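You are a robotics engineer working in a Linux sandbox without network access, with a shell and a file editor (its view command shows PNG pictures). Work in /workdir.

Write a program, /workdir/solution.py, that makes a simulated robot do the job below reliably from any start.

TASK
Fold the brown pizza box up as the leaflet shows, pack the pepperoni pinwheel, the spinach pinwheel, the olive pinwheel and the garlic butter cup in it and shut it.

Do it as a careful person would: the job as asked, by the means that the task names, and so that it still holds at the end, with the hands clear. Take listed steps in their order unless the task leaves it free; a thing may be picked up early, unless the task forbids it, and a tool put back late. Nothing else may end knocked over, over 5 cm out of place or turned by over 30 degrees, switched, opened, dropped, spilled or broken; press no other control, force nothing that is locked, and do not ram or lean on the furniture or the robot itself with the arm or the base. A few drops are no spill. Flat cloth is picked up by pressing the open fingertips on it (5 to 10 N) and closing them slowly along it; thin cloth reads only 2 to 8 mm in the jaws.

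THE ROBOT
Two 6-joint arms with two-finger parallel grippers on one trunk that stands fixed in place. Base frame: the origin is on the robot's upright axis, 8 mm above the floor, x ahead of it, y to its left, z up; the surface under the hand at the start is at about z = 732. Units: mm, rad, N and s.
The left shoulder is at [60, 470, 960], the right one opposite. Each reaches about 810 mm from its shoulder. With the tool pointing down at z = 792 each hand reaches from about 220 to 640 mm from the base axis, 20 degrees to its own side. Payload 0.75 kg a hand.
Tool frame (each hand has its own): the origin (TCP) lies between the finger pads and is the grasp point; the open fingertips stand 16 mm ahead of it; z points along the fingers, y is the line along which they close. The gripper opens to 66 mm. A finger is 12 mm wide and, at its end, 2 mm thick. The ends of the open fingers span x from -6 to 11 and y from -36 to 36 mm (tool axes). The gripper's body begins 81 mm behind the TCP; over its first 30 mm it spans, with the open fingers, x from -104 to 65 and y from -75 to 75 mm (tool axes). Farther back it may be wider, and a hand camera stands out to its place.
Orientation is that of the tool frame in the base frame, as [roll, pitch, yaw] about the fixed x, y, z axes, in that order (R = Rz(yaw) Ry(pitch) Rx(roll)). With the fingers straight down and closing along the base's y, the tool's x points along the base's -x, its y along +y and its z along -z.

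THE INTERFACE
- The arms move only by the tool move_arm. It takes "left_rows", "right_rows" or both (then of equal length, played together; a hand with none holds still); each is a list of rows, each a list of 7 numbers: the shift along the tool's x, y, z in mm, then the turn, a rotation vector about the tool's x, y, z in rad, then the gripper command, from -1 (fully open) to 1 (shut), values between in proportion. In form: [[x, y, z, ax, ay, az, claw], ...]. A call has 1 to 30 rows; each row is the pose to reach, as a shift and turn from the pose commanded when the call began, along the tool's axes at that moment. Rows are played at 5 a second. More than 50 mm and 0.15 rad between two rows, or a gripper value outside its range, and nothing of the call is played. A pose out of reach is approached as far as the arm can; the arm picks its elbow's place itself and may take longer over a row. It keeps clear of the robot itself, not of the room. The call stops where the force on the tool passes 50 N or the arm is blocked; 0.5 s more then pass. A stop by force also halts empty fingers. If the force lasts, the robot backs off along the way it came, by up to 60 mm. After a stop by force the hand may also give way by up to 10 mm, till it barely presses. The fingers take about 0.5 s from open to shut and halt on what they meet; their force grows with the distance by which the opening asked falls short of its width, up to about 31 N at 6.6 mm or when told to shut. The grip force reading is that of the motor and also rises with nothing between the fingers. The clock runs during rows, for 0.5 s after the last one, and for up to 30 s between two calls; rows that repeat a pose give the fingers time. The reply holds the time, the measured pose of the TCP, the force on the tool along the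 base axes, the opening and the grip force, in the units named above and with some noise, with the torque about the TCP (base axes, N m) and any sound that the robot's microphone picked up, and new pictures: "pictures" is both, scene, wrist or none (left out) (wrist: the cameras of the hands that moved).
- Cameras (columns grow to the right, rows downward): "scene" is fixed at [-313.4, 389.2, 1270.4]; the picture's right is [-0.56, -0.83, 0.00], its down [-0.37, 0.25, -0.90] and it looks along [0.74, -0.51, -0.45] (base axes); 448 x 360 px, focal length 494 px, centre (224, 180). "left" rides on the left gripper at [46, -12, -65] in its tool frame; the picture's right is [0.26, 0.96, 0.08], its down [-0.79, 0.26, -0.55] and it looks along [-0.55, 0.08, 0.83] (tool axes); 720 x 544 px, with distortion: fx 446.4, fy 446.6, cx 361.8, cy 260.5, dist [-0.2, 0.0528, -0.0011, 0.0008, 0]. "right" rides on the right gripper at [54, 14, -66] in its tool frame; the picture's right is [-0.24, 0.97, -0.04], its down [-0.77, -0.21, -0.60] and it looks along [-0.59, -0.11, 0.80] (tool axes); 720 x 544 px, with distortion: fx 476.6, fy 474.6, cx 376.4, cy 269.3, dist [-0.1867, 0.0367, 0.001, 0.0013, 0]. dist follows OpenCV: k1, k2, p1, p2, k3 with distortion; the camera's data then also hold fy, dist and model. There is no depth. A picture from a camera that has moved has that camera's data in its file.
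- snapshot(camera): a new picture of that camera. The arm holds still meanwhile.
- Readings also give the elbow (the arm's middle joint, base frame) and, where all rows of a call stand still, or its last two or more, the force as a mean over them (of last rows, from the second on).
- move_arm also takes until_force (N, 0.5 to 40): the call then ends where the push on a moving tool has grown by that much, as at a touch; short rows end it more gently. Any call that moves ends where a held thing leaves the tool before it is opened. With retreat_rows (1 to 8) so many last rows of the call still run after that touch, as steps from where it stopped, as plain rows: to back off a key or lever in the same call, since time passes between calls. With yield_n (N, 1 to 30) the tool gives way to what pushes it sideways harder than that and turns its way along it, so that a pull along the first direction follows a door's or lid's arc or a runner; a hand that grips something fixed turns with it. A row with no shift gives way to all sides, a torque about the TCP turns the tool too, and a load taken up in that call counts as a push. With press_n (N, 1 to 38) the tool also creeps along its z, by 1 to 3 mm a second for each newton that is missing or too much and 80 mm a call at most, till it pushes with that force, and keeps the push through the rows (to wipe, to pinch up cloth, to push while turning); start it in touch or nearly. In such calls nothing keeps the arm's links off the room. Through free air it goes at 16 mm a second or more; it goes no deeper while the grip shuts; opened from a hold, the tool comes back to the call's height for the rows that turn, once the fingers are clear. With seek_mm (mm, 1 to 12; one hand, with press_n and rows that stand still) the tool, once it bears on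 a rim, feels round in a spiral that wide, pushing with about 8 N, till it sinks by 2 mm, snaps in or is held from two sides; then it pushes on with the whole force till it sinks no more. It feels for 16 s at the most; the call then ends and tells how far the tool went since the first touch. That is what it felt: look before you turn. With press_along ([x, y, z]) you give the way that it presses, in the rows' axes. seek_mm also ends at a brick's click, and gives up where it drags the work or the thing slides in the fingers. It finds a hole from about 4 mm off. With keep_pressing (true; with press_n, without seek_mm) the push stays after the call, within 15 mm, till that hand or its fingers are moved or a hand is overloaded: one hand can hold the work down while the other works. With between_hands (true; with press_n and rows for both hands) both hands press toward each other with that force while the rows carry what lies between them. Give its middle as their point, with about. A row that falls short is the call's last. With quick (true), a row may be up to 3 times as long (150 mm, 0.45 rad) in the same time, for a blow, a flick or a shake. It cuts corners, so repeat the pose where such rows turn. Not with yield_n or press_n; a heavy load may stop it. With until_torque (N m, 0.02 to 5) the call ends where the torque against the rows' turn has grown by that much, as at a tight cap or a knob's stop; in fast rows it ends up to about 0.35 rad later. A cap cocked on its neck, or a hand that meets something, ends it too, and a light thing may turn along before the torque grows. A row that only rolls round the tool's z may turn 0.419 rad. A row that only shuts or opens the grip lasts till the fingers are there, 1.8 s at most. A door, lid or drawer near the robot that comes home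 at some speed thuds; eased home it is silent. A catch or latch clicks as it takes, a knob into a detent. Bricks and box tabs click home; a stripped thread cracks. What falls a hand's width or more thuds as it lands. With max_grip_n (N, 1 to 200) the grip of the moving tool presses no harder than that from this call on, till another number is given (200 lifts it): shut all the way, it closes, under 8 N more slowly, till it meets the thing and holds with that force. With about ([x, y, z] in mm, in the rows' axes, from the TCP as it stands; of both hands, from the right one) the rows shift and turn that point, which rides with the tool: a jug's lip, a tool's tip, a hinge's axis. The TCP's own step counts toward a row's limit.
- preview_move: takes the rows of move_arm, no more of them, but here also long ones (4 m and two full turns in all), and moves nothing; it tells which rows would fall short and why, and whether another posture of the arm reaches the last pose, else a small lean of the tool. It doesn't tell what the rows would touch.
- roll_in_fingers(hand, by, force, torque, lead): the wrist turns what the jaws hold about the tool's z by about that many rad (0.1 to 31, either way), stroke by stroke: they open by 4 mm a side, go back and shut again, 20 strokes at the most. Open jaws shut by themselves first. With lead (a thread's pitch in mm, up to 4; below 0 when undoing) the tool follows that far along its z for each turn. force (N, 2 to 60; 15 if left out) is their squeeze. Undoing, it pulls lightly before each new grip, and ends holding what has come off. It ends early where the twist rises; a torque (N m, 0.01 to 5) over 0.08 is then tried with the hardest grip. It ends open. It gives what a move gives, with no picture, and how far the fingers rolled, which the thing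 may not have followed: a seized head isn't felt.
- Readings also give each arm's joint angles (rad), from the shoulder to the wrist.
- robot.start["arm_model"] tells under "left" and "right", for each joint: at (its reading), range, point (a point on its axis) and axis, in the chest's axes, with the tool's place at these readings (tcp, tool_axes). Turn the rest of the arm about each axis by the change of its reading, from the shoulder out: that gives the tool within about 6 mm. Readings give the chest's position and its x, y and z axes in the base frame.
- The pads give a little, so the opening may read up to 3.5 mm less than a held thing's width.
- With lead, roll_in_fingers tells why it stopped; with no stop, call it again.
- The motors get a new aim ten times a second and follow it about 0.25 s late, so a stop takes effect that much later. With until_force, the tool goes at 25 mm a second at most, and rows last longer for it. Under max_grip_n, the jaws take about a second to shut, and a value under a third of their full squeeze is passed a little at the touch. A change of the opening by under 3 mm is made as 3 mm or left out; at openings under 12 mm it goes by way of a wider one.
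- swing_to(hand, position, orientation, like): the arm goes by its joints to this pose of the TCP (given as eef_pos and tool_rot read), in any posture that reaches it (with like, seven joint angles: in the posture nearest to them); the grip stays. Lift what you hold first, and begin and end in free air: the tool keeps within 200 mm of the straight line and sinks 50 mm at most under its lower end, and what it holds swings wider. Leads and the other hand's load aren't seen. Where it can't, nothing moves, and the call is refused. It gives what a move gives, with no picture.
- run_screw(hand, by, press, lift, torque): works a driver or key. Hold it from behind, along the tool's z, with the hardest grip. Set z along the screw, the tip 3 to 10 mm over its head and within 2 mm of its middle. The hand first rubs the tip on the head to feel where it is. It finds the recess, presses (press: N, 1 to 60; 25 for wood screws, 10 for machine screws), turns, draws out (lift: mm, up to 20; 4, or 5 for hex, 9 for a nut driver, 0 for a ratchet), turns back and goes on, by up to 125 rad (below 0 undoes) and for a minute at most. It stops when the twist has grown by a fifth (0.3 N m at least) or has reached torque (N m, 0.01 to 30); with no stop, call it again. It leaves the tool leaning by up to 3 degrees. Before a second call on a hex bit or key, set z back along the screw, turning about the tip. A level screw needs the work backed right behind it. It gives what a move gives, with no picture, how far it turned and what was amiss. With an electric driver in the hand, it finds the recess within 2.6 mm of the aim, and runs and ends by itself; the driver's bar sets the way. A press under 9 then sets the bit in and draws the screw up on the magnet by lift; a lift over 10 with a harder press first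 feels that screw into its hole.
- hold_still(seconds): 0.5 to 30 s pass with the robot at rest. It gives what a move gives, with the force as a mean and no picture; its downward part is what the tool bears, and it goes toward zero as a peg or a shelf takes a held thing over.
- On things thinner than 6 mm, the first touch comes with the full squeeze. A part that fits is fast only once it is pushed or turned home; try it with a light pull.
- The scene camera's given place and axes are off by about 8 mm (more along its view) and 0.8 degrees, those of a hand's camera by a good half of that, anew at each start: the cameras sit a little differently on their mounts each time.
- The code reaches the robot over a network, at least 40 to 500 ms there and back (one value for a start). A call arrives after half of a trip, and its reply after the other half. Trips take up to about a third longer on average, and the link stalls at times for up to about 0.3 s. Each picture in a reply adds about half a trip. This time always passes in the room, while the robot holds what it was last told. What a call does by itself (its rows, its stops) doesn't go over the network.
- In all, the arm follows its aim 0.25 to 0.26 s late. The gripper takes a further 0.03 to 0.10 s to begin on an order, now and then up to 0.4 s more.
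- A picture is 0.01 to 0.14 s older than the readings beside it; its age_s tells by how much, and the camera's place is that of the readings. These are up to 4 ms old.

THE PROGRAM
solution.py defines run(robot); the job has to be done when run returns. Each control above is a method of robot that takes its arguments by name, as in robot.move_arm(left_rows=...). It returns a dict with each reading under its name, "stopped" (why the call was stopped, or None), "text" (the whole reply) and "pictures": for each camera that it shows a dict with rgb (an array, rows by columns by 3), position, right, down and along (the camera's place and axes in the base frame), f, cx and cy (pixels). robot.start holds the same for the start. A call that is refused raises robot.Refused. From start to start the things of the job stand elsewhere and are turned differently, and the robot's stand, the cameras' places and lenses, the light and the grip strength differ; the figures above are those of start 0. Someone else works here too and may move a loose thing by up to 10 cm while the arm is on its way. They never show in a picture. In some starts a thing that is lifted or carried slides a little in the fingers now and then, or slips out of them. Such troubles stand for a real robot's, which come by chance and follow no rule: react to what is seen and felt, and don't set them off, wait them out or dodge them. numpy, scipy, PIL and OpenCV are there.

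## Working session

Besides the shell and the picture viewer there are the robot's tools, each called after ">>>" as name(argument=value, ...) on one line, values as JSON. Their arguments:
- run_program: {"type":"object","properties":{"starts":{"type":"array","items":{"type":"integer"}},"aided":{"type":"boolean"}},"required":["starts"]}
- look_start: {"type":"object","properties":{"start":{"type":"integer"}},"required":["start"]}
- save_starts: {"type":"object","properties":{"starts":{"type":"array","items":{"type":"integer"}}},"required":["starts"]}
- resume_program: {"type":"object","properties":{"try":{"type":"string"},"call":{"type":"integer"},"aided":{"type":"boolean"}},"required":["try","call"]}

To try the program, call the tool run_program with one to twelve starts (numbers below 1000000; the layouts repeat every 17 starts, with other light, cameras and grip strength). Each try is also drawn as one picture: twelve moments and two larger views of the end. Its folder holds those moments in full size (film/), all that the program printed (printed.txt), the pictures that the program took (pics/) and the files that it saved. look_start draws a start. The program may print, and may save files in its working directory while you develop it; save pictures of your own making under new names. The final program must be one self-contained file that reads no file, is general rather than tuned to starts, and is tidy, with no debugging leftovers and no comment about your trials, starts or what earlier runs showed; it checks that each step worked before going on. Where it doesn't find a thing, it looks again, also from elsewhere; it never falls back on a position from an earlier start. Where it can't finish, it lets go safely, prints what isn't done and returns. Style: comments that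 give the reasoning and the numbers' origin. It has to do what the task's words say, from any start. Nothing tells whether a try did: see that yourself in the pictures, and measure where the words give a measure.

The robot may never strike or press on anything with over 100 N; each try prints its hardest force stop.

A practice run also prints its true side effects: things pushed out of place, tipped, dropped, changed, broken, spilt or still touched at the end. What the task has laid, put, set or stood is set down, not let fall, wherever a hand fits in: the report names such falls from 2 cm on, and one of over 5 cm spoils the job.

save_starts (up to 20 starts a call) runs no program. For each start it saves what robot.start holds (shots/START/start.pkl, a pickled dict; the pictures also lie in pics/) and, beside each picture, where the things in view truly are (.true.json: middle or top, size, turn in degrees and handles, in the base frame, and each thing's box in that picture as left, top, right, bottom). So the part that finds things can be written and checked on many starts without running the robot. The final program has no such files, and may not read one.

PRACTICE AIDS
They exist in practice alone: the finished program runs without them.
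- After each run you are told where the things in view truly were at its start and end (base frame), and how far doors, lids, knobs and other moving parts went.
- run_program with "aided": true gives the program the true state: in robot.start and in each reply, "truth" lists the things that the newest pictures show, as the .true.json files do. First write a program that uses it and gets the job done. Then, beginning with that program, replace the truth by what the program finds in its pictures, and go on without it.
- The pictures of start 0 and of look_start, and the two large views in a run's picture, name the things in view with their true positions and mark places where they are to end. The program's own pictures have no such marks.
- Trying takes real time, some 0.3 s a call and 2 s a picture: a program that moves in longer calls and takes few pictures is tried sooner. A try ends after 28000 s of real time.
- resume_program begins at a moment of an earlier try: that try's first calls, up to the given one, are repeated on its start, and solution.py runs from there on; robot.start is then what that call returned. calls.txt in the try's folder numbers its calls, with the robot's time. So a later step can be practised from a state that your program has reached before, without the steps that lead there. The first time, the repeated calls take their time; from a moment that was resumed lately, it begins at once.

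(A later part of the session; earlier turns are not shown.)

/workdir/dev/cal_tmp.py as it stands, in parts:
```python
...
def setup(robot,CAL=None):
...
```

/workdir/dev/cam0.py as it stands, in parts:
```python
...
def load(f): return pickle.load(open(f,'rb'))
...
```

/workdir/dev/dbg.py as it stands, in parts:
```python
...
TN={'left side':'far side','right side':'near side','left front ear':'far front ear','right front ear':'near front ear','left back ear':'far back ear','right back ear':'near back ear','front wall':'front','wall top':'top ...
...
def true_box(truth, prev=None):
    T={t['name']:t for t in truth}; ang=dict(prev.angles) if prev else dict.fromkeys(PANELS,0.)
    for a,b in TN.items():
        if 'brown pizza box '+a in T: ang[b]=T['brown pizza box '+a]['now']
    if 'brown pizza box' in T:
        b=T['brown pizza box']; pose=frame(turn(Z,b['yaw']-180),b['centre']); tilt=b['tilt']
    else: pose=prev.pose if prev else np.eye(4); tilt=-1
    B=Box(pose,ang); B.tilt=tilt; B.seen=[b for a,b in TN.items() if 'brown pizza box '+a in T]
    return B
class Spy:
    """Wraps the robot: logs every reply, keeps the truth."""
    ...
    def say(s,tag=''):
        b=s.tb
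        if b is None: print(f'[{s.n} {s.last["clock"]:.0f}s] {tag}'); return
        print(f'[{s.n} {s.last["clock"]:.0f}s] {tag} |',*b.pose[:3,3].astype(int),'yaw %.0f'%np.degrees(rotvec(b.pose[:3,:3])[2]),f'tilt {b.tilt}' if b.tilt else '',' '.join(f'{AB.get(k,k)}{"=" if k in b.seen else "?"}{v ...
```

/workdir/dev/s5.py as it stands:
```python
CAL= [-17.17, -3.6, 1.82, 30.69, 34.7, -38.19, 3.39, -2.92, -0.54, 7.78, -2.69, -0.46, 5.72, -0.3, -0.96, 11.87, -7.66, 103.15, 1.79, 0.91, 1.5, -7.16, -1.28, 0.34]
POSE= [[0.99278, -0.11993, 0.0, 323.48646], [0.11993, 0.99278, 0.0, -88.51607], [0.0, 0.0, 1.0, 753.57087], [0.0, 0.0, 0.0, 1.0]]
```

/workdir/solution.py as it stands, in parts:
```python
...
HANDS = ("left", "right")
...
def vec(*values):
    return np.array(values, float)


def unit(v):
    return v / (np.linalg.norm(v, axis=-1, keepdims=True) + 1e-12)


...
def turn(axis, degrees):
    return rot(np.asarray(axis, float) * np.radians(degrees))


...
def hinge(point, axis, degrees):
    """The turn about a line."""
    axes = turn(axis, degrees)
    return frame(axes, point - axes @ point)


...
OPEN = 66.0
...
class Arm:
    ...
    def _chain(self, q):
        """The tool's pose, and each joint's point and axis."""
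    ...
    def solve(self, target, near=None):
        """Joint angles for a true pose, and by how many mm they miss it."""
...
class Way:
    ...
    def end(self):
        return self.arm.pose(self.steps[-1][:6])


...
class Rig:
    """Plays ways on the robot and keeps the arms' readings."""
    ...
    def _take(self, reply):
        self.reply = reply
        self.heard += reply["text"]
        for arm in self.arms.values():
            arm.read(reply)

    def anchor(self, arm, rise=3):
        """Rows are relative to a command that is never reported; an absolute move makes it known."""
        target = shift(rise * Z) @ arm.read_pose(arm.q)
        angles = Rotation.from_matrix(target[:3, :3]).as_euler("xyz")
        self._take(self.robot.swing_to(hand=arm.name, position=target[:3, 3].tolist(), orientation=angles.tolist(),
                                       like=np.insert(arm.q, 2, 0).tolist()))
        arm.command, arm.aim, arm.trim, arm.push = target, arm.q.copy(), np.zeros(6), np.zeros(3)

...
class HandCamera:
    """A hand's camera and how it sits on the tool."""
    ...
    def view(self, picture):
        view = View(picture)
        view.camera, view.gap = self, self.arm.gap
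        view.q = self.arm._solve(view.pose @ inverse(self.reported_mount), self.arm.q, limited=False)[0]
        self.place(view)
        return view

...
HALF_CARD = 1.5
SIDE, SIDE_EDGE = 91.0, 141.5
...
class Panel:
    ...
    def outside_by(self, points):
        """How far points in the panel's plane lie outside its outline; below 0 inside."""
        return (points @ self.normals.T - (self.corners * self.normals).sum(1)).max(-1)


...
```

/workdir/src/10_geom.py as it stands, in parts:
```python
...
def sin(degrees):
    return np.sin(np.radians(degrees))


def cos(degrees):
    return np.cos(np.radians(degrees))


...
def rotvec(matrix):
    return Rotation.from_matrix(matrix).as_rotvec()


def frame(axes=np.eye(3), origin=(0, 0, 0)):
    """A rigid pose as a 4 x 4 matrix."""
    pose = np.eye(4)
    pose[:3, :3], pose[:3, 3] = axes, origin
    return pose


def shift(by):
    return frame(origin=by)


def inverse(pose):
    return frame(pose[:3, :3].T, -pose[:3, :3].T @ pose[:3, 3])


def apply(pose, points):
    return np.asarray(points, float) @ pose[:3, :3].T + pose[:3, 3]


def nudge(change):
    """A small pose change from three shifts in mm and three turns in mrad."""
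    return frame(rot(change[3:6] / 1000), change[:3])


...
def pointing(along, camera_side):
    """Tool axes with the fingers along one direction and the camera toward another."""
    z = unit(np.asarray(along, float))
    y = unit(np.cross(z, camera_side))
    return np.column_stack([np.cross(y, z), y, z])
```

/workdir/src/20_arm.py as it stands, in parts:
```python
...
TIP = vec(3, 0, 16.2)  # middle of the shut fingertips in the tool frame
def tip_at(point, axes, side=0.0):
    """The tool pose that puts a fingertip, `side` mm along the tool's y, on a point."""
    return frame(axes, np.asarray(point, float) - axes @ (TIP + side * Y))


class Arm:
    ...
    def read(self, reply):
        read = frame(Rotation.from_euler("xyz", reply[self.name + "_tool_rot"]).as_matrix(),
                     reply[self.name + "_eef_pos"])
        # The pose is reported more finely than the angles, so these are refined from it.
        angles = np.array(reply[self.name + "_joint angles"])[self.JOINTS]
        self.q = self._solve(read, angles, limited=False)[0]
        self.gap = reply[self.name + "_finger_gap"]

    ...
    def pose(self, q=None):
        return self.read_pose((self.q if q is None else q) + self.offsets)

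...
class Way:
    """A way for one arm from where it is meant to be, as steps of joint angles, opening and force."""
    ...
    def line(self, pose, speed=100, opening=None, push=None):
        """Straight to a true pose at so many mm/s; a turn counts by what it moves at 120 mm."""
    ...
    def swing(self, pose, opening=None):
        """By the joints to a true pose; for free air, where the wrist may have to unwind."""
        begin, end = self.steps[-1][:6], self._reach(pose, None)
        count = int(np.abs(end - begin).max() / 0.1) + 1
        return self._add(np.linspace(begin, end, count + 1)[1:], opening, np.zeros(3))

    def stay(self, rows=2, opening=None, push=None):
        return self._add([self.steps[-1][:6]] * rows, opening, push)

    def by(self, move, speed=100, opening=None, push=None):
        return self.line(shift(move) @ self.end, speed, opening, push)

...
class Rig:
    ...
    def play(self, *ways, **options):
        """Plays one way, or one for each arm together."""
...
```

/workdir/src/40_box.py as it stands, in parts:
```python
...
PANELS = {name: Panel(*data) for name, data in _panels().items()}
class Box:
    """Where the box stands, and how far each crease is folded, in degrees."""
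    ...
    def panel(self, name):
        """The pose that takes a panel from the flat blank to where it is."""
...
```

>>> resume_program(try="runs/007_start5", call=30, aided=true)

```text
start 5: the program ran to its end; ended at 134 s after 31 calls; force stops 0; side effects: side order is still touched; picture: runs/009_start5/film.png
truly, at the start (base frame, mm): brown pizza box middle [326.0, -90.0, 751.0], turned -173.0 degrees; pepperoni pinwheel middle [278.0, 136.0, 760.0], turned 138.0 degrees; brown pizza box inside top [326.0, -92.0, 753.0], turned -173.0 degrees; spinach pinwheel middle [554.0, 134.0, 760.0], turned -94.0 degrees; olive pinwheel middle [535.0, -58.0, 760.0], turned 17.0 degrees; garlic butter cup middle [529.0, 31.0, 760.0], turned -4.0 degrees; brown pizza box left side middle [442.0, -77.0, 751.0], turned to 0.0 degrees (shut 90.0, open 0.0); brown pizza box left back ear middle [456.0, -198.0, 751.0], turned to 0.0 degrees (shut 90.0, open 0.0); brown pizza box back wall middle [340.0, -212.0, 751.0], turned to -0.0 degrees (shut 90.0, open 0.0); brown pizza box left front ear middle [428.0, 45.0, 751.0], turned to -0.0 degrees (shut 90.0, open 0.0); brown pizza box front wall middle [312.0, 31.0, 751.0], turned to -0.0 degrees (shut 90.0, open 0.0); brown pizza box right side middle [210.0, -104.0, 751.0], turned to -0.0 degrees (shut 90.0, open 0.0); brown pizza box inner wall middle [306.0, 88.0, 751.0], turned to 0.0 degrees (shut 90.0, open 0.0); brown pizza box right back ear middle [224.0, -225.0, 751.0], turned to 0.0 degrees (shut 90.0, open 0.0); brown pizza box left lid wing middle [460.0, -319.0, 751.0], turned to 0.0 degrees (shut 90.0, open 0.0); brown pizza box lid middle [353.0, -328.0, 751.0], turned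 to 0.0 degrees (shut 90.0, open 0.0)
truly, at the end (base frame, mm): brown pizza box middle [326.0, -94.0, 751.0], turned -175.0 degrees; pepperoni pinwheel middle [278.0, 136.0, 760.0], turned 138.0 degrees; brown pizza box inside top [326.0, -96.0, 753.0], turned -175.0 degrees; spinach pinwheel middle [554.0, 134.0, 760.0], turned -94.0 degrees; olive pinwheel middle [535.0, -58.0, 760.0], turned 17.0 degrees; garlic butter cup middle [529.0, 31.0, 760.0], turned -4.0 degrees; brown pizza box front wall middle [314.0, 28.0, 751.0], turned to 0.0 degrees (shut 90.0, open 0.0); brown pizza box wall top middle [311.0, 56.0, 751.0], turned to -0.0 degrees (shut 90.0, open 0.0); brown pizza box left back ear middle [454.0, -204.0, 751.0], turned to 0.0 degrees (shut 90.0, open 0.0); brown pizza box left side middle [442.0, -83.0, 751.0], turned to -0.0 degrees (shut 90.0, open 0.0); brown pizza box right front ear middle [197.0, 17.0, 751.0], turned to 0.0 degrees (shut 90.0, open 0.0); brown pizza box inner wall middle [308.0, 85.0, 751.0], turned to -0.0 degrees (shut 90.0, open 0.0); brown pizza box right side middle [209.0, -105.0, 751.0], turned to 0.0 degrees (shut 90.0, open 0.0); brown pizza box left front ear middle [430.0, 39.0, 751.0], turned to 0.0 degrees (shut 90.0, open 0.0); brown pizza box back wall middle [337.0, -216.0, 751.0], turned to -0.0 degrees (shut 90.0, open 0.0); brown pizza box left lid wing middle [455.0, -326.0, 751.0], turned to 0.0 degrees (shut 90.0, open 0.0)
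truly, parts that move: brown pizza box left side turns from 90 (shut) to 0 (open) degrees: 0 at the start, 0 to 0.3 on the way, -0 at the end; brown pizza box left back ear turns from 90 (shut) to 0 (open) degrees: 0 at the start, 0 to 0 on the way, 0 at the end; brown pizza box back wall turns from 90 (shut) to 0 (open) degrees: -0 at the start, -0 to -0 on the way, -0 at the end; brown pizza box left front ear turns from 90 (shut) to 0 (open) degrees: -0 at the start, -0 to -0 on the way, 0 at the end; brown pizza box front wall turns from 90 (shut) to 0 (open) degrees: -0 at the start, -0 to -0 on the way, 0 at the end; brown pizza box right side turns from 90 (shut) to 0 (open) degrees: -0 at the start, -0 to -0 on the way, 0 at the end; brown pizza box inner wall turns from 90 (shut) to 0 (open) degrees: 0 at the start, 0 to 0 on the way, -0 at the end; brown pizza box right back ear turns from 90 (shut) to 0 (open) degrees: 0 at the start, 0 to 0 on the way, 0 at the end
```

```bash
/workdir/pr
```

```text
== runs/009_start5
[7 96s] above tip [-19.3 71.5 9.9] aim [-20. 70. 10.] F [-0.8 1.9 2.3] | 326 -90 751 yaw 7 
[8 98s] hold tip [-18.5 68.9 2.6] aim [-20. 70. 1.5] F [-0.9 1.9 18.6] | 328 -93 751 yaw 7 
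[9 103s] above tip [149.7 -76.5 10.3] aim [150. -75. 10.] F [-7.8 -5.9 1.4] | 328 -93 751 yaw 7 
[12 106s] settled tip [149.6 -74.7 10.7] aim [150. -75. 10.] F [9.3 6.6 -2.9] | 328 -93 751 yaw 7 
[13 108s] down tip [148.4 -75.9 -3.2] aim [150. -75. -0.5] F [0.6 -0.5 4.5] | 328 -93 751 yaw 7 
[14 109s] push tip [143.9 -76.6 -1.8] aim [144. -75. -0.5] F [9.8 6.4 -2.4] | 328 -93 751 yaw 7 
[15 110s] push tip [142. -77.8 -1.6] aim [140. -75. -0.5] F [11.8 5.9 -2.5] | 327 -94 751 yaw 6 
[16 111s] push tip [137.7 -77.9 -0.3] aim [136. -75. -0.5] F [10.5 5.3 -2.5] | 326 -94 751 yaw 5 
[17 112s] push tip [134. -77.7 -0.3] aim [133. -75. -0.5] F [9.9 6.1 -2.9] | 326 -94 751 yaw 5 
[18 113s] push tip [132.3 -76.5 4.3] aim [133. -75. 3.] F [4.6 2.8 -3.6] | 326 -94 751 yaw 5 
[19 114s] push tip [132.7 -75.4 10. ] aim [132. -75. 8.] F [8.7 5.2 -3. ] | 326 -94 751 yaw 5 
[20 115s] push tip [131.1 -75.3 16.6] aim [130. -75. 14.] F [8.2 5.4 -3. ] | 326 -94 751 yaw 5 
[21 117s] push tip [126.5 -75.8 23.2] aim [126. -75. 21.] F [8.6 5.7 -3.7] | 326 -94 751 yaw 5 
[22 118s] push tip [120.7 -75.5 29.7] aim [120. -75. 28.] F [8.2 5. -2. ] | 326 -94 751 yaw 5 
[23 120s] push tip [113. -74.8 35.6] aim [112. -75. 34.] F [7.7 5.9 -1.5] | 326 -94 751 yaw 5 
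[24 121s] push tip [102.8 -75.8 39.7] aim [102. -75. 38.] F [8.4 6.3 -1.2] | 326 -94 751 yaw 5 
[25 122s] push tip [93. -76.1 42. ] aim [92. -75. 40.] F [7.2 6.2 -2.4] | 326 -94 751 yaw 5 
[26 124s] push tip [83.3 -75.5 42.2] aim [82. -75. 40.] F [6.9 5.8 -2. ] | 326 -94 751 yaw 5 
[27 125s] back tip [98.8 -76. 40.1] aim [100. -75. 40.] F [-7.5 -5.3 0.3] | 326 -94 751 yaw 5 
[28 126s] back tip [120. -76.7 39.8] aim [120. -75. 40.] F [-7.5 -6.1 0.2] | 326 -94 751 yaw 5 
[29 128s] back tip [149.6 -76. 40.3] aim [150. -75. 40.] F [-8.8 -6.5 0.1] | 326 -94 751 yaw 5 
[30 134s] wait | 326 -94 751 yaw 5 
[31 134s] pic | 326 -94 751 yaw 5 
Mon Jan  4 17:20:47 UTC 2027
```

```bash
cd /workdir && python3 - <<'E'
s=open('dev/dbg.py').read()
s=s.replace("    B=Box(pose,ang); B.tilt=tilt;","""    if tilt==0:
        b0=Box(np.eye(4),ang); P=[np.zeros(3)]; Q=[b['centre']]
        for a,n in TN.items():
            t=T.get('brown pizza box '+a)
            if t and PANELS[n].parent=='floor': P.append(PANELS[n].point); Q.append(t['pivot'])
            elif t and n in('top','inner','lid','flap') and abs(ang['front' if n in('top','inner') else 'back'])<1: P.append(apply(b0.panel(n),PANELS[n].point)); Q.append(t['pivot'])
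        r=least_squares(lambda x:np.r_[(apply(pose@nudge(np.r_[x[:3],0,0,x[3]]),P)-Q).ravel(),x[3]*.06],np.zeros(4)).x; pose=pose@nudge(np.r_[r[:3],0,0,r[3]])
    B=Box(pose,ang); B.tilt=tilt;""")
s=s.replace("*b.pose[:3,3].astype(int)","*b.pose[:3,3].round().astype(int)")
open('dev/dbg.py','w').write(s)
E
cat > dev/e5.py <<'E'
def run(robot):
    spy,rig,cams=setup(robot,CAL); L,R=rig.arms['left'],rig.arms['right']
    spy.snapshot(camera='scene'); E=np.array(POSE)@inverse(spy.tb.pose)
    Bx=lambda:E@spy.tb.pose
    def rep(t,a,side=0):
        B=Bx(); spy.say(f"{t} tip {apply(inverse(B)@a.pose(),TIP+side*Y)} aim {apply(inverse(B)@a.pose(a.aim),TIP+side*Y)} F {np.array(spy.last[a.name+'_force'])}")
    ax=pointing((.3,-.6,-.75),(-.3,.6,0)); B=Bx()
    rig.play(Way(L).swing(B@tip_at((-40,-10,60),ax),66).line(B@tip_at((-40,-10,10),ax)))
    rig.play(Way(L).line(B@tip_at((-40,-10,1.5),ax),30).stay(3,push=-18*Z)); rep('hold',L)
    for be,pre,f in ((0,4,8),(12,4,8),(12,8,12),(-15,4,8)):
        ax=pointing((-sin(be),0,-cos(be)),-Y); side=33*np.sign(ax[0,1]); B=Bx()
        P=lambda u,w:B@tip_at((u,-50,w),ax,side)
        rig.play(Way(R).swing(shift((-30,-50,0))@P(150,70)).line(P(150,10)).line(P(150,-2),30).stay(2,push=-f*Z).line(P(141.5-pre,-2),20),pictures='both'); rep(f'be {be} pre {pre}',R,side)
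        for a in (4,10,20,30):
            rig.play(Way(R).line(P(91+(50.5-pre)*cos(a),-2+50.5*sin(a)),20,push=0*Z),pictures='wrist' if a==20 else 'scene'); rep('  up',R,side)
        rig.play(Way(R).line(P(155,20),40)); spy.say('  rel')
E
./mk dev/s5.py dev/e5.py
```

```text
(no output)
```

>>> resume_program(try="runs/007_start5", call=30, aided=true)

```text
start 5: the program ran to its end; ended at 96 s after 7 calls; force stops 0; side effects: none; picture: runs/010_start5/film.png
truly, at the start (base frame, mm): brown pizza box middle [326.0, -90.0, 751.0], turned -173.0 degrees; pepperoni pinwheel middle [278.0, 136.0, 760.0], turned 138.0 degrees; brown pizza box inside top [326.0, -92.0, 753.0], turned -173.0 degrees; spinach pinwheel middle [554.0, 134.0, 760.0], turned -94.0 degrees; olive pinwheel middle [535.0, -58.0, 760.0], turned 17.0 degrees; garlic butter cup middle [529.0, 31.0, 760.0], turned -4.0 degrees; brown pizza box left side middle [442.0, -77.0, 751.0], turned to 0.0 degrees (shut 90.0, open 0.0); brown pizza box left back ear middle [456.0, -198.0, 751.0], turned to 0.0 degrees (shut 90.0, open 0.0); brown pizza box back wall middle [340.0, -212.0, 751.0], turned to -0.0 degrees (shut 90.0, open 0.0); brown pizza box left front ear middle [428.0, 45.0, 751.0], turned to -0.0 degrees (shut 90.0, open 0.0); brown pizza box front wall middle [312.0, 31.0, 751.0], turned to -0.0 degrees (shut 90.0, open 0.0); brown pizza box right side middle [210.0, -104.0, 751.0], turned to -0.0 degrees (shut 90.0, open 0.0); brown pizza box inner wall middle [306.0, 88.0, 751.0], turned to 0.0 degrees (shut 90.0, open 0.0); brown pizza box right back ear middle [224.0, -225.0, 751.0], turned to 0.0 degrees (shut 90.0, open 0.0); brown pizza box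 left lid wing middle [460.0, -319.0, 751.0], turned to 0.0 degrees (shut 90.0, open 0.0); brown pizza box lid middle [353.0, -328.0, 751.0], turned to 0.0 degrees (shut 90.0, open 0.0)
truly, at the end (base frame, mm): brown pizza box middle [326.0, -90.0, 751.0], turned -173.0 degrees; pepperoni pinwheel middle [278.0, 136.0, 760.0], turned 138.0 degrees; brown pizza box inside top [326.0, -92.0, 753.0], turned -173.0 degrees; spinach pinwheel middle [554.0, 134.0, 760.0], turned -94.0 degrees; olive pinwheel middle [535.0, -58.0, 760.0], turned 17.0 degrees; garlic butter cup middle [529.0, 31.0, 760.0], turned -4.0 degrees; brown pizza box right side middle [210.0, -104.0, 751.0], turned to -0.0 degrees (shut 90.0, open 0.0); brown pizza box back wall middle [340.0, -212.0, 751.0], turned to -0.0 degrees (shut 90.0, open 0.0); brown pizza box front wall middle [312.0, 31.0, 751.0], turned to -0.0 degrees (shut 90.0, open 0.0); brown pizza box right back ear middle [224.0, -225.0, 751.0], turned to 0.0 degrees (shut 90.0, open 0.0); brown pizza box right front ear middle [196.0, 18.0, 751.0], turned to -0.0 degrees (shut 90.0, open 0.0); brown pizza box wall top middle [309.0, 60.0, 751.0], turned to -0.0 degrees (shut 90.0, open 0.0); brown pizza box left side middle [442.0, -77.0, 751.0], turned to 0.0 degrees (shut 90.0, open 0.0); brown pizza box inner wall middle [306.0, 88.0, 751.0], turned to 0.0 degrees (shut 90.0, open 0.0); brown pizza box left back ear middle [456.0, -198.0, 751.0], turned to 0.0 degrees (shut 90.0, open 0.0); brown pizza box left front ear middle [428.0, 45.0, 751.0], turned to -0.0 degrees (shut 90.0, open 0.0)
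truly, parts that move: brown pizza box left side turns from 90 (shut) to 0 (open) degrees: 0 at the start, 0 to 0 on the way, 0 at the end; brown pizza box left back ear turns from 90 (shut) to 0 (open) degrees: 0 at the start, 0 to 0 on the way, 0 at the end; brown pizza box back wall turns from 90 (shut) to 0 (open) degrees: -0 at the start, -0 to -0 on the way, -0 at the end; brown pizza box left front ear turns from 90 (shut) to 0 (open) degrees: -0 at the start, -0 to -0 on the way, -0 at the end; brown pizza box front wall turns from 90 (shut) to 0 (open) degrees: -0 at the start, -0 to -0 on the way, -0 at the end; brown pizza box right side turns from 90 (shut) to 0 (open) degrees: -0 at the start, -0 to -0 on the way, -0 at the end; brown pizza box inner wall turns from 90 (shut) to 0 (open) degrees: 0 at the start, 0 to 0 on the way, 0 at the end; brown pizza box right back ear turns from 90 (shut) to 0 (open) degrees: 0 at the start, 0 to 0 on the way, 0 at the end
```

```bash
/workdir/pr
```

```text
== runs/010_start5
 # 7 ["left hand out of reach, approached as far as the arm can: row 5 (row 5: the arm would meet the robot's body; short by 5.0 mm and 0.0 rad)"]
Traceback (most recent call last):
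 File "solution.py", line 627, in run
 try: _run(robot)
 ~~~~^^^^^^^
 File "solution.py", line 615, in run
 rig.play(Way(L).swing(B@tip_at((-40,-10,60),ax),66).line(B@tip_at((-40,-10,10),ax)))
 ~~~~~~~~^^^^^^^^^^^^^^^^^^^^^^^^^^^^^^^^^^^^^^^^^^^^^^^^^^^^^^^^^^^^^^^^^^^^^^^^^^^^
 File "solution.py", line 298, in play
 raise Failed(self.reply["text"])
<run_path>.Failed: clock: 95.5
left_eef_pos: [268.1, -104.8, 784.9]
left_tool_rot: [-3.105, 0.75, 2.152]
left_force: [-1.0, 4.7, 3.4]
left_wrist_torque: [0.11, -0.03, 0.11]
left_finger_gap: 66.0
left_grasp_force: 0.0
left_joint angles: [1.274, 0.784, 0.0, 1.513, -0.974, 0.19, 1.173]
left_elbow: [134.2, 227.0, 1129.9]
left hand out of reach, approached as far as the arm can: row 5 (row 5: the arm would meet the robot's body; short by 5.0 mm and 0.0 rad)
right_eef_pos: [328.5, -450.2, 958.4]
right_tool_rot: [-3.138, -0.016, -3.14]
right_force: [-1.7, 0.2, -1.1]
right_wrist_torque: [0.03, -0.15, -0.01]
right_finger_gap: 66.0
right_grasp_force: 0.1
right_joint angles: [0.075, -0.222, 0.0, 2.159, -0.003, 1.222, 0.073]
right_elbow: [52.2, -471.0, 1266.0]
left joints allow a turn about the tool's z of: [0.0, -1.745]
chest position: [-0.1, 0.1, 960.1]
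chest axes: [[1.0, 0.0, 0.0], [0.0, 1.0, 0.0], [0.0, 0.0, 1.0]]
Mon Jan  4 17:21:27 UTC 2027
```

```bash
cd /workdir && sed -i 's/pointing((.3,-.6,-.75),(-.3,.6,0))/pointing((0,-.7,-.7),(0,.6,0))/; s/(-40,-10,/(-40,5,/g' dev/e5.py && cat >> dev/e5.py <<'E'
    import re
    rig.play(Way(R).swing(tip_at((330,-250,900),pointing(-Z,-X)),0)); rig.play(Way(L).by(100*Z,push=0*Z).swing(tip_at((330,400,950),pointing(-Z,-X))))
    def probe(tag,a,T0,T1):
        rows=[np.r_[(inverse(a.command)@T)[:3,3],rotvec((inverse(a.command)@T)[:3,:3]),1].tolist() for T in [frame(T0[:3,:3],T0[:3,3]+(T1-T0)[:3,3]*k/25) for k in range(26)]]
        t=robot.preview_move(**{a.name+'_rows':rows})['text']; k=re.search(r'rows? (\d+)',t)
        print(tag,k and T0[:3,3]+(T1-T0)[:3,3]*(int(k[1])-1)/25,t[:100])
    for z in (700,730,760,790,820,850,880):
        A=pointing(-Z,Y); probe('rail',R,frame(A,(290,-200,z)),frame(A,(115,-200,z)))
    A=pointing(-Z,Y); probe('top',R,frame(A,(100,-200,930)),frame(A,(100,-200,830)))
    A=pointing(-Z,X); probe('d405',R,frame(A,(300,-200,720)),frame(A,(200,-200,720)))
E
./mk dev/s5.py dev/e5.py
```

```text
(no output)
```

>>> resume_program(try="runs/007_start5", call=30, aided=true)

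```text
start 5: the program ran to its end; ended at 159 s after 44 calls; force stops 0; side effects: none; picture: runs/011_start5/film.png
truly, at the start (base frame, mm): brown pizza box middle [326.0, -90.0, 751.0], turned -173.0 degrees; pepperoni pinwheel middle [278.0, 136.0, 760.0], turned 138.0 degrees; brown pizza box inside top [326.0, -92.0, 753.0], turned -173.0 degrees; spinach pinwheel middle [554.0, 134.0, 760.0], turned -94.0 degrees; olive pinwheel middle [535.0, -58.0, 760.0], turned 17.0 degrees; garlic butter cup middle [529.0, 31.0, 760.0], turned -4.0 degrees; brown pizza box left side middle [442.0, -77.0, 751.0], turned to 0.0 degrees (shut 90.0, open 0.0); brown pizza box left back ear middle [456.0, -198.0, 751.0], turned to 0.0 degrees (shut 90.0, open 0.0); brown pizza box back wall middle [340.0, -212.0, 751.0], turned to -0.0 degrees (shut 90.0, open 0.0); brown pizza box left front ear middle [428.0, 45.0, 751.0], turned to -0.0 degrees (shut 90.0, open 0.0); brown pizza box front wall middle [312.0, 31.0, 751.0], turned to -0.0 degrees (shut 90.0, open 0.0); brown pizza box right side middle [210.0, -104.0, 751.0], turned to -0.0 degrees (shut 90.0, open 0.0); brown pizza box inner wall middle [306.0, 88.0, 751.0], turned to 0.0 degrees (shut 90.0, open 0.0); brown pizza box right back ear middle [224.0, -225.0, 751.0], turned to 0.0 degrees (shut 90.0, open 0.0); brown pizza box left lid wing middle [460.0, -319.0, 751.0], turned to 0.0 degrees (shut 90.0, open 0.0); brown pizza box lid middle [353.0, -328.0, 751.0], turned to 0.0 degrees (shut 90.0, open 0.0)
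truly, at the end (base frame, mm): brown pizza box middle [321.0, -81.0, 751.0], turned -174.0 degrees; pepperoni pinwheel middle [276.0, 143.0, 760.0], turned 139.0 degrees; brown pizza box inside top [321.0, -83.0, 753.0], turned -174.0 degrees; spinach pinwheel middle [554.0, 134.0, 760.0], turned -94.0 degrees; olive pinwheel middle [535.0, -58.0, 760.0], turned 17.0 degrees; garlic butter cup middle [529.0, 31.0, 760.0], turned -4.0 degrees; brown pizza box back wall middle [335.0, -202.0, 751.0], turned to -0.0 degrees (shut 90.0, open 0.0); brown pizza box lid middle [348.0, -319.0, 751.0], turned to 0.0 degrees (shut 90.0, open 0.0); brown pizza box right back ear middle [218.0, -215.0, 751.0], turned to 0.0 degrees (shut 90.0, open 0.0); brown pizza box right lid wing middle [242.0, -334.0, 751.0], turned to 0.0 degrees (shut 90.0, open 0.0); brown pizza box left back ear middle [451.0, -189.0, 754.0], turned to 0.0 degrees (shut 90.0, open 0.0); brown pizza box left lid wing middle [455.0, -310.0, 751.0], turned to 0.0 degrees (shut 90.0, open 0.0); brown pizza box lid flap middle [360.0, -430.0, 751.0], turned to 0.0 degrees (shut 90.0, open 0.0); brown pizza box right side middle [205.0, -94.0, 751.0], turned to 0.0 degrees (shut 90.0, open 0.0); brown pizza box left side middle [438.0, -68.0, 754.0], turned to 5.3 degrees (shut 90.0, open 0.0); brown pizza box front wall middle [308.0, 41.0, 751.0], turned to 0.0 degrees (shut 90.0, open 0.0)
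truly, parts that move: brown pizza box left side turns from 90 (shut) to 0 (open) degrees: 0 at the start, 0 to 21.1 on the way, 5.3 at the end; brown pizza box left back ear turns from 90 (shut) to 0 (open) degrees: 0 at the start, 0 to 0 on the way, 0 at the end; brown pizza box back wall turns from 90 (shut) to 0 (open) degrees: -0 at the start, -0 to 0.1 on the way, -0 at the end; brown pizza box left front ear turns from 90 (shut) to 0 (open) degrees: -0 at the start, -0 to -0 on the way, 0 at the end; brown pizza box front wall turns from 90 (shut) to 0 (open) degrees: -0 at the start, -0 to -0 on the way, 0 at the end; brown pizza box right side turns from 90 (shut) to 0 (open) degrees: -0 at the start, -0 to -0 on the way, 0 at the end; brown pizza box inner wall turns from 90 (shut) to 0 (open) degrees: 0 at the start, 0 to 0 on the way, -0 at the end; brown pizza box right back ear turns from 90 (shut) to 0 (open) degrees: 0 at the start, 0 to 0 on the way, 0 at the end
```

```bash
/workdir/pr
```

```text
== runs/011_start5
[8 97s] hold tip [-38.6 4.3 4.1] aim [-41.1 7. 1.5] F [0.5 0.1 19.9] | 327 -92 751 yaw 7 
[10 106s] be 0 pre 4 tip [146.3 -50.6 -0.1] aim [140.5 -47.7 -2. ] F [11.4 6.8 2.8] | 325 -93 751 yaw 6 
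[11 108s] up tip [140.4 -48.7 2. ] aim [140.4 -47.6 1.5] F [4.2 3.5 -4.2] | 325 -93 751 yaw 6 
[12 109s] up tip [140. -49.3 7.5] aim [139.8 -47.6 6.8] F [4.3 3.3 -3.1] | 325 -93 751 yaw 6 
[13 110s] up tip [139.3 -48.2 17.3] aim [137.7 -47.7 15.3] F [7.6 5.2 -3.7] | 325 -93 751 yaw 6 
[14 112s] up tip [136. -48.6 24.8] aim [134.3 -47.7 23.2] F [7.5 5.3 -2.1] | 325 -93 751 yaw 6 
[15 113s] rel | 325 -93 751 yaw 6 
[16 117s] be 12 pre 4 tip [143.4 -53.4 -3.3] aim [138.2 -49.7 -2. ] F [13.8 8.6 0.1] | 324 -94 751 yaw 6 
[17 119s] up tip [142.9 -52.9 1.9] aim [139.5 -48.5 1.5] F [8.6 3.1 -5.5] | 323 -94 751 yaw 6 fS=6
[18 120s] up tip [142.6 -52.9 5.5] aim [138.9 -48.5 6.8] F [12.4 7. -6.4] | 323 -94 751 yaw 6 fS=10
[19 121s] up tip [137.9 -48.1 17.5] aim [136.8 -48.6 15.3] F [7.7 7.6 -2.5] | 323 -94 751 yaw 6 
[20 123s] up tip [134.7 -48. 25.6] aim [133.4 -48.6 23.2] F [8.1 6. -2. ] | 323 -94 751 yaw 6 
[21 124s] rel | 323 -94 751 yaw 6 
[22 129s] be 12 pre 8 tip [143.1 -53.6 -3.5] aim [134.6 -49.2 -2. ] F [17.4 9. 1.8] | 322 -95 751 yaw 6 
[23 130s] up tip [143.1 -53.3 3.4] aim [136. -48. 1.5] F [13.4 6. -5.8] | 321 -95 751 yaw 5 fS=8
[24 131s] up tip [142.5 -53.3 7. ] aim [135.5 -48.2 6.8] F [14. 7.1 -6.3] | 321 -95 751 yaw 5 fS=12
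[25 133s] up tip [140. -53.1 14.9] aim [133.6 -48. 15.3] F [13.8 6.7 -6.4] | 321 -96 751 yaw 5 fS=21
[26 134s] up tip [131.3 -47.8 25.5] aim [130.5 -48.1 23.2] F [7.6 5.8 -2.2] | 321 -96 751 yaw 5 fS=5
[27 136s] rel | 321 -96 751 yaw 5 fS=5
[28 141s] be -15 pre 4 tip [143.8 -57.9 18.6] aim [128.6 -56.3 -2. ] F [12.2 3.8 12.4] | 328 -92 751 yaw 7 fS=5
[29 142s] up tip [144.3 -57.5 18.5] aim [131.2 -54.4 1.5] F [10.3 1. 4.1] | 326 -93 751 yaw 6 fS=5
[30 144s] up tip [139.3 -56. 18. ] aim [130.6 -54.3 6.8] F [8.8 3. -0.4] | 326 -93 751 yaw 6 fS=5
[31 145s] up tip [129.4 -53.6 16.8] aim [128.5 -54.2 15.3] F [4.7 4.4 -3.4] | 326 -93 751 yaw 6 fS=5
[32 146s] up tip [125.7 -53.8 24.9] aim [125.1 -54.2 23.2] F [3.8 4.1 -4.2] | 326 -93 751 yaw 6 fS=5
[33 148s] rel | 326 -93 751 yaw 6 fS=5
rail [248. -200. 700.] right hand would fall short: row 7, 8, 9, 10, 11, 12, 13, 14, 15, 16, 17, 18, 19, 20, 21, 22, 23, 24
rail [248. -200. 730.] right hand would fall short: row 7, 8, 9, 10, 11, 12, 13, 14, 15, 16, 17, 18, 19, 20, 21, 22, 23, 24
rail [248. -200. 760.] right hand would fall short: row 7, 8, 9, 10, 11, 12, 13, 14, 15, 16, 17, 18, 19, 20, 21, 22, 23, 24
rail [199. -200. 790.] right hand would fall short: row 14, 15, 16, 17, 18, 19, 20, 21, 22, 23, 24, 25, 26 (row 14: the arm
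rail [185. -200. 820.] right hand would fall short: row 16, 17, 18, 19, 20, 21, 22, 23, 24, 25, 26 (row 16: the arm would m
rail [171. -200. 850.] right hand would fall short: row 18, 19, 20, 21, 22, 23, 24, 25, 26 (row 18: the arm would meet the 
rail None every row is in reach
top [100. -200. 846.] right hand would fall short: row 22, 23, 24, 25, 26 (row 22: the arm would meet the robot's body; sh
d405 [284. -200. 720.] right hand would fall short: row 5, 6, 7, 8, 9, 10, 11, 12, 13, 14, 15, 16, 17, 18, 19, 20, 21, 22, 
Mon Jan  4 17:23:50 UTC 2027
```

```bash
cd /workdir
head -3 runs/011_start5/calls.txt; tail -2 runs/011_start5/calls.txt
cat > src/70_job.py <<'E'
# --------------------------------------------------------------------------- the job

BENCH_X, BENCH_Z = 186, 858  # the robot keeps its hands out of x < 175, z < 850; the rest is for joint offsets


def hand_corners(pose):
    """Corners of the hand's rail, its camera and the housing opposite."""
    blocks = (((-33, 33), (-75, 75), (-110, -81)), ((40, 65), (-26, 26), (-85, -58)),
              ((-104, -55), (-24, 24), (-135, -93)))
    return apply(pose, [(x, y, z) for xs, ys, zs in blocks for x in xs for y in ys for z in zs])


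def clear_of_bench(pose):
    corners = hand_corners(pose)
    return not np.any((corners[:, 0] < BENCH_X) & (corners[:, 2] < BENCH_Z))


def leaning(toward, degrees, camera_side):
    """Tool axes with the fingers down and the hand's body leaning toward a level direction."""
    return pointing(-sin(degrees) * unit(toward) - cos(degrees) * Z, camera_side)


class Job:
    def __init__(self, robot):
        self.rig = Rig(robot)
        self.left, self.right = (self.rig.arms[name] for name in HANDS)
        self.cameras = {arm: HandCamera(self.rig, arm) for arm in (self.left, self.right)}
        self.play = self.rig.play
        self.box = None
        self.parked = []
        self.springback = 18

    @property
    def table(self):
        return self.box.pose[2, 3] - HALF_CARD

    def rest_way(self, arm):
        way = Way(arm)
        if way.end[2, 3] < self.table + 110:
            way.by(-way.end[:3, 2] * 5, push=0 * Z)
            toward = unit((arm.points[0] - way.end[:3, 3]) * (1, 1, 0))
            way.by((self.table + 110 - way.end[2, 3]) * Z + 10 * toward, 150)
        return way.swing(frame(pointing(-Z, X), (350, np.sign(arm.points[0, 1]) * 330, 930)))

    # ---- food

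    def grasps(self, arm, point):
        """Tool poses that take a round thing at this point by its sides, the most upright first."""
        outward = unit((point - arm.points[0]) * (1, 1, 0))
        for lean in (0, 8, -8, 16, -16, 24, 30):
            for yaw in (0, 25, -25, 50, -50, 75, -75):
                ahead = turn(Z, yaw) @ outward
                axes = leaning(-ahead, lean, ahead)
                pose = frame(axes, point - axes @ vec(3, 0, 6))
                if clear_of_bench(pose) and all(arm.solve(shift(move) @ pose)[1] < 0.1
                                                for move in (12 * outward, 50 * Z + 12 * outward)):
                    yield pose

    def carry(self, arm, source, target, height=28):
        grasp = next(self.grasps(arm, source))
        self.play(Way(arm).swing(shift(60 * Z) @ grasp, OPEN).line(shift(45 * Z) @ grasp))
        seen = self.food_near(arm, source)
        grasp, source = shift(seen - source) @ grasp, seen
        self.play(Way(arm).line(shift(25 * Z) @ grasp).line(grasp, 40))
        self.play(Way(arm).stay(1, opening=0).stay(4), max_grip_n=4.5)
        self.note(f"grip {arm.gap} {self.rig.reply[arm.name + '_grasp_force']}")
        a, b = ((p - arm.points[0])[:2] for p in (source, target))
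        for extra in (0, 25, -25, 50, -50):
            yaw = np.degrees(np.arctan2(b[1], b[0]) - np.arctan2(a[1], a[0])) + extra
            place = shift(target - source) @ hinge(source, Z, yaw) @ grasp
            if clear_of_bench(place):
                break
        self.play(Way(arm).by(height * Z, 60).line(shift(height * Z) @ place, 150).line(place, 40))
        self.note(f"placed {arm.gap}")
        self.play(Way(arm).stay(1, opening=OPEN).stay(2).by(60 * Z))

    def clear_table(self):
        food = self.find_food()
        spots = [vec(x, y, self.table + 14) for x, y in ((560, 370), (470, 370), (300, 370), (570, 280))]
        food.sort(key=lambda p: -p[1])
        for point, spot in zip(food, spots):
            if next(self.grasps(self.left, point), None) is None:
                between = vec(360, 20, point[2])
                self.play(self.rest_way(self.left))
                self.carry(self.right, point, between)
                self.play(self.rest_way(self.right))
                point = between
            self.carry(self.left, point, spot)
            self.parked.append(spot)
        self.play(self.rest_way(self.left))

    # ---- holding and moving the box

    def hold(self, arm, x, y, lean=30, force=25, yaw=0):
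        """Presses the box on the table with both fingertips, which keep it from turning."""
        behind = turn(Z, yaw) @ Y * np.sign(arm.points[0, 1])
        pose = self.box.pose @ tip_at((x, y, HALF_CARD + 5 * sin(lean)), leaning(behind, lean, -behind))
        way = Way(arm)
        if np.linalg.norm(way.end[:3, 3] - pose[:3, 3]) > 200:
            way.swing(shift(90 * Z) @ pose, OPEN)
        else:
            way.stay(2, push=0 * Z).by(15 * Z)
        self.play(way.line(shift(15 * Z) @ pose).line(pose, 30).stay(3, push=-force * Z))

    def slide_box(self, x, y, yaw):
        """Slides the box under the right hand, which holds it, to a place."""
        goal = frame(turn(Z, yaw), (x, y, self.box.pose[2, 3]))
        way = Way(self.right)
        self.play(way.stay(1, push=-9 * Z).line(goal @ inverse(self.box.pose) @ way.end, 70))
        self.box.pose = goal

    def fetch_box(self):
        self.hold(self.right, -45, 45, force=9)
        self.look(self.right)
        self.slide_box(345, 60, 0)
        self.look(self.right)

    # ---- folding

    def crease(self, name, along):
        """A frame on a crease: x points out along the unfolded panel, z to where it folds."""
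        panel = PANELS[name]
        out = np.cross(Z, panel.axis)
        axes = np.column_stack([out, np.cross(Z, out), Z])
        return self.box.panel(panel.parent) @ frame(axes, panel.point + np.abs(panel.axis) * along)

    def scoop(self, name, along, camera_side, lean=12):
        """A function that gives the pose with the outer fingertip at (out, up) from a crease."""
        crease = self.crease(name, along)
        axes = leaning(crease[:3, 0], lean, self.box.pose[:3, :3] @ camera_side)
        side = OPEN / 2 * np.sign(axes[:, 1] @ crease[:3, 0])
        return lambda out, up: tip_at(apply(crease, (out, 0, up)), axes, side)

    def prise_up(self, arm, name, length, along, camera_side, to=48, force=13):
        at, axes = self.scoop(name, along, camera_side), self.crease(name, along)[:3, :3]
        way = Way(arm).line(at(length + 9, 12)).line(at(length + 9, -2), 30).stay(2, push=-8 * Z)
        way.line(at(length, -2), 20).stay(2, push=axes @ (-force, 0, -8))
        self.play(way)
        self.trace(arm, "edge", name, along)
        for angle in np.linspace(0, to, 9)[1:]:
            way = Way(arm) if angle == to / 8 else way
            way.line(at(length * cos(angle) + sin(angle), length * sin(angle) - cos(angle)), 40,
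                     push=axes @ turn(-Y, angle) @ (-force, 0, 3))
        self.play(way)
        self.trace(arm, "prised", name, along)
        self.play(Way(arm).line(at(length + 12, length * sin(to)), 60, push=0 * Z))
        self.box.angles[name] = to - self.springback

    def push_up(self, arm, name, length, along, camera_side, to):
        at, begin = self.scoop(name, along, camera_side), self.box.angles[name]
        depth = min(14, length * sin(begin) - 3)

        def touching(angle):
            bend = max(angle, 78)
            return (length * cos(angle) + HALF_CARD * sin(angle) - depth * cos(bend),
                    length * sin(angle) - HALF_CARD * cos(angle) - depth * sin(bend))

        out, up = touching(begin)
        way = Way(arm).line(at(out + 12, up + 25)).line(at(out + 12, up)).line(at(out, up), 30)
        for angle in np.linspace(begin, to, int((to - begin) / 8) + 2):
            out, up = touching(angle)
            way.line(at(out - 3 * cos(min(angle, 90)), up), 50,
                     push=self.crease(name, along)[:3, :3] @ turn(-Y, angle) @ (0, 0, 4))
        self.play(way.stay(2))
        self.trace(arm, f"pushed to {to}", name, along)
        self.play(Way(arm).line(at(out + 32, up), 60, push=0 * Z).by(35 * Z))
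        self.box.angles[name] = to - self.springback

    def raise_side(self, name, along):
        length = SIDE_EDGE - SIDE
        self.play(Way(self.left).swing(self.scoop(name, along, -Y)(length, 90), OPEN))
        self.look(self.left)
        for _ in range(3):
            if self.box.angles[name] < 12:
                self.prise_up(self.left, name, length, along, -Y)
                self.look(self.left)
        for to in (70, 90, 100, 106, 112, 118, 124, 130):
            if self.box.angles[name] < 86:
                self.push_up(self.left, name, length, along, -Y, to)
                self.look(self.left)

    def raise_far_side(self):
        self.hold(self.right, -45, 45)
        self.raise_side("far side", 65)
        self.play(self.rest_way(self.left))

    def raise_near_side(self):
        self.hold(self.right, 35, -10, force=9)
        self.slide_box(400, 50, -6)
        self.play(Way(self.right).stay(3, push=-25 * Z))
        self.raise_side("near side", 20)
        self.play(self.rest_way(self.left))

E
cat > dev/dev.py <<'E'
import os,sys,traceback,base64
class Dev(Job):
    """Truth-driven perception, logging and checkpoints."""
    def __init__(s,robot):
        s.spy=robot if hasattr(robot,'mock') else Spy(robot)
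        if not all(h in s.spy.start['pictures'] for h in HANDS):
            s.spy.start=dict(s.spy.start,pictures={h:s.spy.snapshot(camera=h)['pictures'][h] for h in HANDS})
        super().__init__(s.spy); s.E=np.eye(4); s.nv=0
    def note(s,t): s.spy.say(t)
    def trace(s,a,t,name=None,along=0):
        F=inverse(s.crease(name,along) if name else s.box.pose); sd=a.gap/2*np.sign((F@a.pose())[0,1]) if name else 0
        s.spy.say(f"  {t} tip {apply(F@a.pose(),TIP+sd*Y)} aim {apply(F@a.pose(a.aim),TIP+sd*Y)} F {np.array(s.rig.reply[a.name+'_force']).round()} gap {a.gap}")
    def calibrate(s):
        t=s.spy.tb.pose; s.box=Box(calibrate(s.rig,{a.name:c for a,c in s.cameras.items()},t)); s.E=s.box.pose@inverse(t)
        s.play(s.rest_way(s.left),s.rest_way(s.right))
    def tfood(s): return {t['name']:vec(*apply(s.E,t['centre'])[:2],s.table+14) for t in s.spy.truth if 'pinw' in t['name'] or 'cup' in t['name']}
    def find_food(s):
        s.spy.snapshot(camera='scene'); f=s.tfood()
        for p in ((330,100,950),(450,150,950)):
            if len(f)<4: s.play(Way(s.left).swing(frame(pointing(-Z,X),p))); s.keep(s.left,'food'); f.update(s.tfood())
        return list(f.values())
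    def keep(s,arm,tag):
        pic=s.spy.snapshot(camera=arm.name)['pictures'][arm.name]; v=s.cameras[arm].view(pic); s.nv+=1
        pickle.dump(dict(pic=pic,pose=v.pose,blind=v.blind>0,tpose=s.E@s.spy.tb.pose,tang=s.spy.tb.angles,seen=s.spy.tb.seen,pose0=s.box.pose,ang0=s.box.angles,hands={a.name:(a.pose(),a.gap) for a in s.cameras},arm=arm.name,truth=s.spy.truth,E=s.E),open(f'v{s.spy.n+BASE:04d}_{tag}.pkl','wb'))
    def food_near(s,arm,p):
        s.keep(arm,'food'); return min(s.tfood().values(),key=lambda q:np.linalg.norm(q-p))
    def look(s,arm,*a,**k):
        s.spy.snapshot(camera='scene'); s.keep(arm,'box'); t=s.spy.tb
        s.box=Box(s.E@t.pose,{k:(t.angles[k] if k in t.seen else v) for k,v in s.box.angles.items()}); s.spy.say('look')
    def state(s): return dict(cal={a.name:(a.offsets,inverse(c.reported_mount)@c.mount,a.command,a.aim,a.heading,a.trim,a.push,a.opening) for a,c in s.cameras.items()},box=s.box and (s.box.pose,s.box.angles),other={k:getattr(s,k) for k in ('E','parked','springback')})
    def restore(s,st):
        for a,c in s.cameras.items(): a.offsets,m,a.command,a.aim,a.heading,a.trim,a.push,a.opening=st['cal'][a.name]; c.mount=c.reported_mount@m
        s.box=st['box'] and Box(*st['box']); s.__dict__.update(st['other'])
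def run(robot):
    try:
        j=Dev(robot)
        if STATE: j.restore(pickle.loads(base64.b64decode(STATE)))
        else:
            for a in j.cameras: j.rig.anchor(a)
        for st in STEPS:
            print('STEP',st,'call',j.spy.n+BASE); getattr(j,st)()
            j.rig._take(j.spy.hold_still(seconds=.5))
            pickle.dump((j.spy.n+BASE,j.state()),open(f'after_{st}.pkl','wb'))
        j.spy.say('END')
    except Exception: print(traceback.format_exc()[-1200:])
    print(' '*3500)
E
cat > mk <<'E'
#!/usr/bin/env python3
"""./mk step,step,... [run_number after_step] : builds the dev solution.py (optionally for resume_program)"""
import sys,glob,pickle,base64,ast,os
os.chdir('/workdir')
src=''.join(open(f).read() for f in sorted(glob.glob('src/*.py'))+['dev/dbg.py','dev/cal_tmp.py','dev/dev.py','dev/exp.py'])
base,state=0,None
if len(sys.argv)>2:
    d=glob.glob(f'runs/{sys.argv[2]}*')[0]; base,st=pickle.load(open(f'{d}/after_{sys.argv[3]}.pkl','rb')); state=base64.b64encode(pickle.dumps(st)); print('resume',d,base)
src+=f"\nBASE={base}\nSTATE={state!r}\nSTEPS={sys.argv[1].split(',')}\n"
ast.parse(src); open('solution.py','w').write(src)
E
echo > dev/exp.py
cat > mock <<'E'
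#!/usr/bin/env python3
"""Runs the built solution.py's STEPS on a kinematic mock; prints reach failures and least clearances per play()."""
import sys,pickle,inspect
exec(open('/workdir/solution.py').read())
from scipy.spatial import cKDTree
class MR:
    mock=1; n=0; start=pickle.load(open('/workdir/shots/7/start.pkl','rb'))
    def say(s,t): pass
    def hold_still(s,**k): return s.start
    def snapshot(s,**k): return s.start
def cloud(gap):
    B=(((-33,33),(-75,75),(-110,-81)),((42,65),(-25,25),(-82,-58)),((-104,-55),(-22,22),(-135,-93)),((-30,30),(-25,25),(-230,-110)))
    P=[(x,y,z) for b in B for x in np.linspace(*b[0],6) for y in np.linspace(*b[1],11) for z in np.linspace(*b[2],7)]
    F=[(x,s*(gap/2+y),16.2-k) for s in(1,-1) for k in np.linspace(0,95,20) for x in np.linspace(max(-30,-2-.34*k-.5*max(0,k-40)),min(22,8+.22*k),4) for y in (min(5,.09*k),min(24,2+.38*k))]
    return np.array(P),np.array(F)
class M(Dev):
    def look(s,*a,**k): pass
    def trace(s,*a,**k): pass
    def keep(s,*a,**k): pass
    def food_near(s,a,p): return p
    def mplay(s,*ways,**k):
        n=max(len(w.steps) for w in ways); m=dict(hands=999,bench=999,table=999,box=999,leaf=999,elbow=9,wrist=9,roll=0)
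        for i in range(n):
            for w in ways: st=w.steps[min(i,len(w.steps)-1)]; a=w.arm; a.q=a.aim=st[:6]; a.opening=st[6]; a.gap=max(st[6],0); a.push=st[7:]
            C=[]
            for a in (s.left,s.right):
                P,F=(apply(a.pose(),c) for c in cloud(a.gap)); J=a._chain(a.q)[1]; fore=np.vstack([np.linspace(J[2],J[4],12)+d*22 for d in np.r_[np.eye(3),-np.eye(3)]]); P=np.vstack([P,fore]); A=np.vstack([P,F]); C.append(A)
                m['bench']=min(m['bench'],np.maximum(A[:,0]-175,A[:,2]-850).min()); m['table']=min(m['table'],P[:,2].min()-s.table)
                m['leaf']=min(m['leaf'],np.maximum((515+.72*(A[:,2]-s.table)-A[:,0])*.8,A[:,1]-0).min())
                if any(w.arm is a for w in ways): m['elbow']=min(m['elbow'],a.q[2]); m['wrist']=min(m['wrist'],a.q[4]); m['roll']=max(m['roll'],abs(a.q[5]),abs(a.q[3]))
                for nm,pn in PANELS.items():
                    l=apply(inverse(s.box.panel(nm)),P); m['box']=min(m['box'],np.hypot(np.maximum(pn.outside_by(l),0),l[:,2]).min())
            m['hands']=min(m['hands'],cKDTree(C[0]).query(C[1])[0].min())
        lim=dict(hands=28,bench=10,table=25,box=12,leaf=5,elbow=.42,wrist=.25); bad={k:round(float(v),2) for k,v in m.items() if (v>2.85 if k=='roll' else v<lim[k])}
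        s.rows+=n+4
        if bad: print('  ',[(f.function,f.lineno) for f in inspect.stack()[1:3]],bad)
j=M(MR()); j.play=j.rig.play=j.mplay; j.rig.settle=lambda *a,**k:0; j.rows=0
if STATE:
    j.restore(pickle.loads(base64.b64decode(STATE)))
    for a in j.cameras: a.q=a.aim; a.gap=a.opening
else:
    j.box=Box(frame(turn(Z,-4),(450,-235,735))); j.parked=[vec(x,y,j.table+14) for x,y in((560,370),(470,370),(300,370),(570,280))]; j.play(j.rest_way(j.left),j.rest_way(j.right))
for st in STEPS:
    if st in('calibrate','clear_table'): continue
    print(st)
    try: getattr(j,st)()
    except Failed as e: print('  FAILED',e,[(f.name,f.lineno) for f in traceback.extract_tb(sys.exc_info()[2])[1:-2]]); break
print('seconds',j.rows/5)
E
chmod +x mock; ./mk calibrate,clear_table,fetch_box,raise_far_side,raise_near_side && ./mock
```

```text
1 0.9 s swing_to
2 1.8 s swing_to
3 4.2 s move_arm
73 158.7 s preview_move
74 158.9 s preview_move
fetch_box
raise_far_side
   [('push_up', 668), ('raise_side', 683)] {'hands': 25.48}
   [('push_up', 670), ('raise_side', 683)] {'hands': 25.56}
   [('push_up', 668), ('raise_side', 683)] {'hands': 21.23}
   [('push_up', 670), ('raise_side', 683)] {'hands': 21.23}
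   [('push_up', 668), ('raise_side', 683)] {'hands': 14.87}
   [('push_up', 670), ('raise_side', 683)] {'hands': 14.87}
   [('push_up', 668), ('raise_side', 683)] {'hands': 11.09}
   [('push_up', 670), ('raise_side', 683)] {'hands': 11.09}
raise_near_side
   [('prise_up', 642), ('raise_side', 679)] {'bench': 7.31}
   [('push_up', 668), ('raise_side', 683)] {'hands': 24.52}
   [('push_up', 670), ('raise_side', 683)] {'hands': 24.52}
   [('push_up', 668), ('raise_side', 683)] {'hands': 11.26}
   [('push_up', 670), ('raise_side', 683)] {'hands': 11.26}
   [('push_up', 668), ('raise_side', 683)] {'hands': 4.92}
   [('push_up', 670), ('raise_side', 683)] {'hands': 4.92}
   [('push_up', 668), ('raise_side', 683)] {'hands': 1.14}
   [('push_up', 670), ('raise_side', 683)] {'hands': 1.14}
seconds 143.8
```

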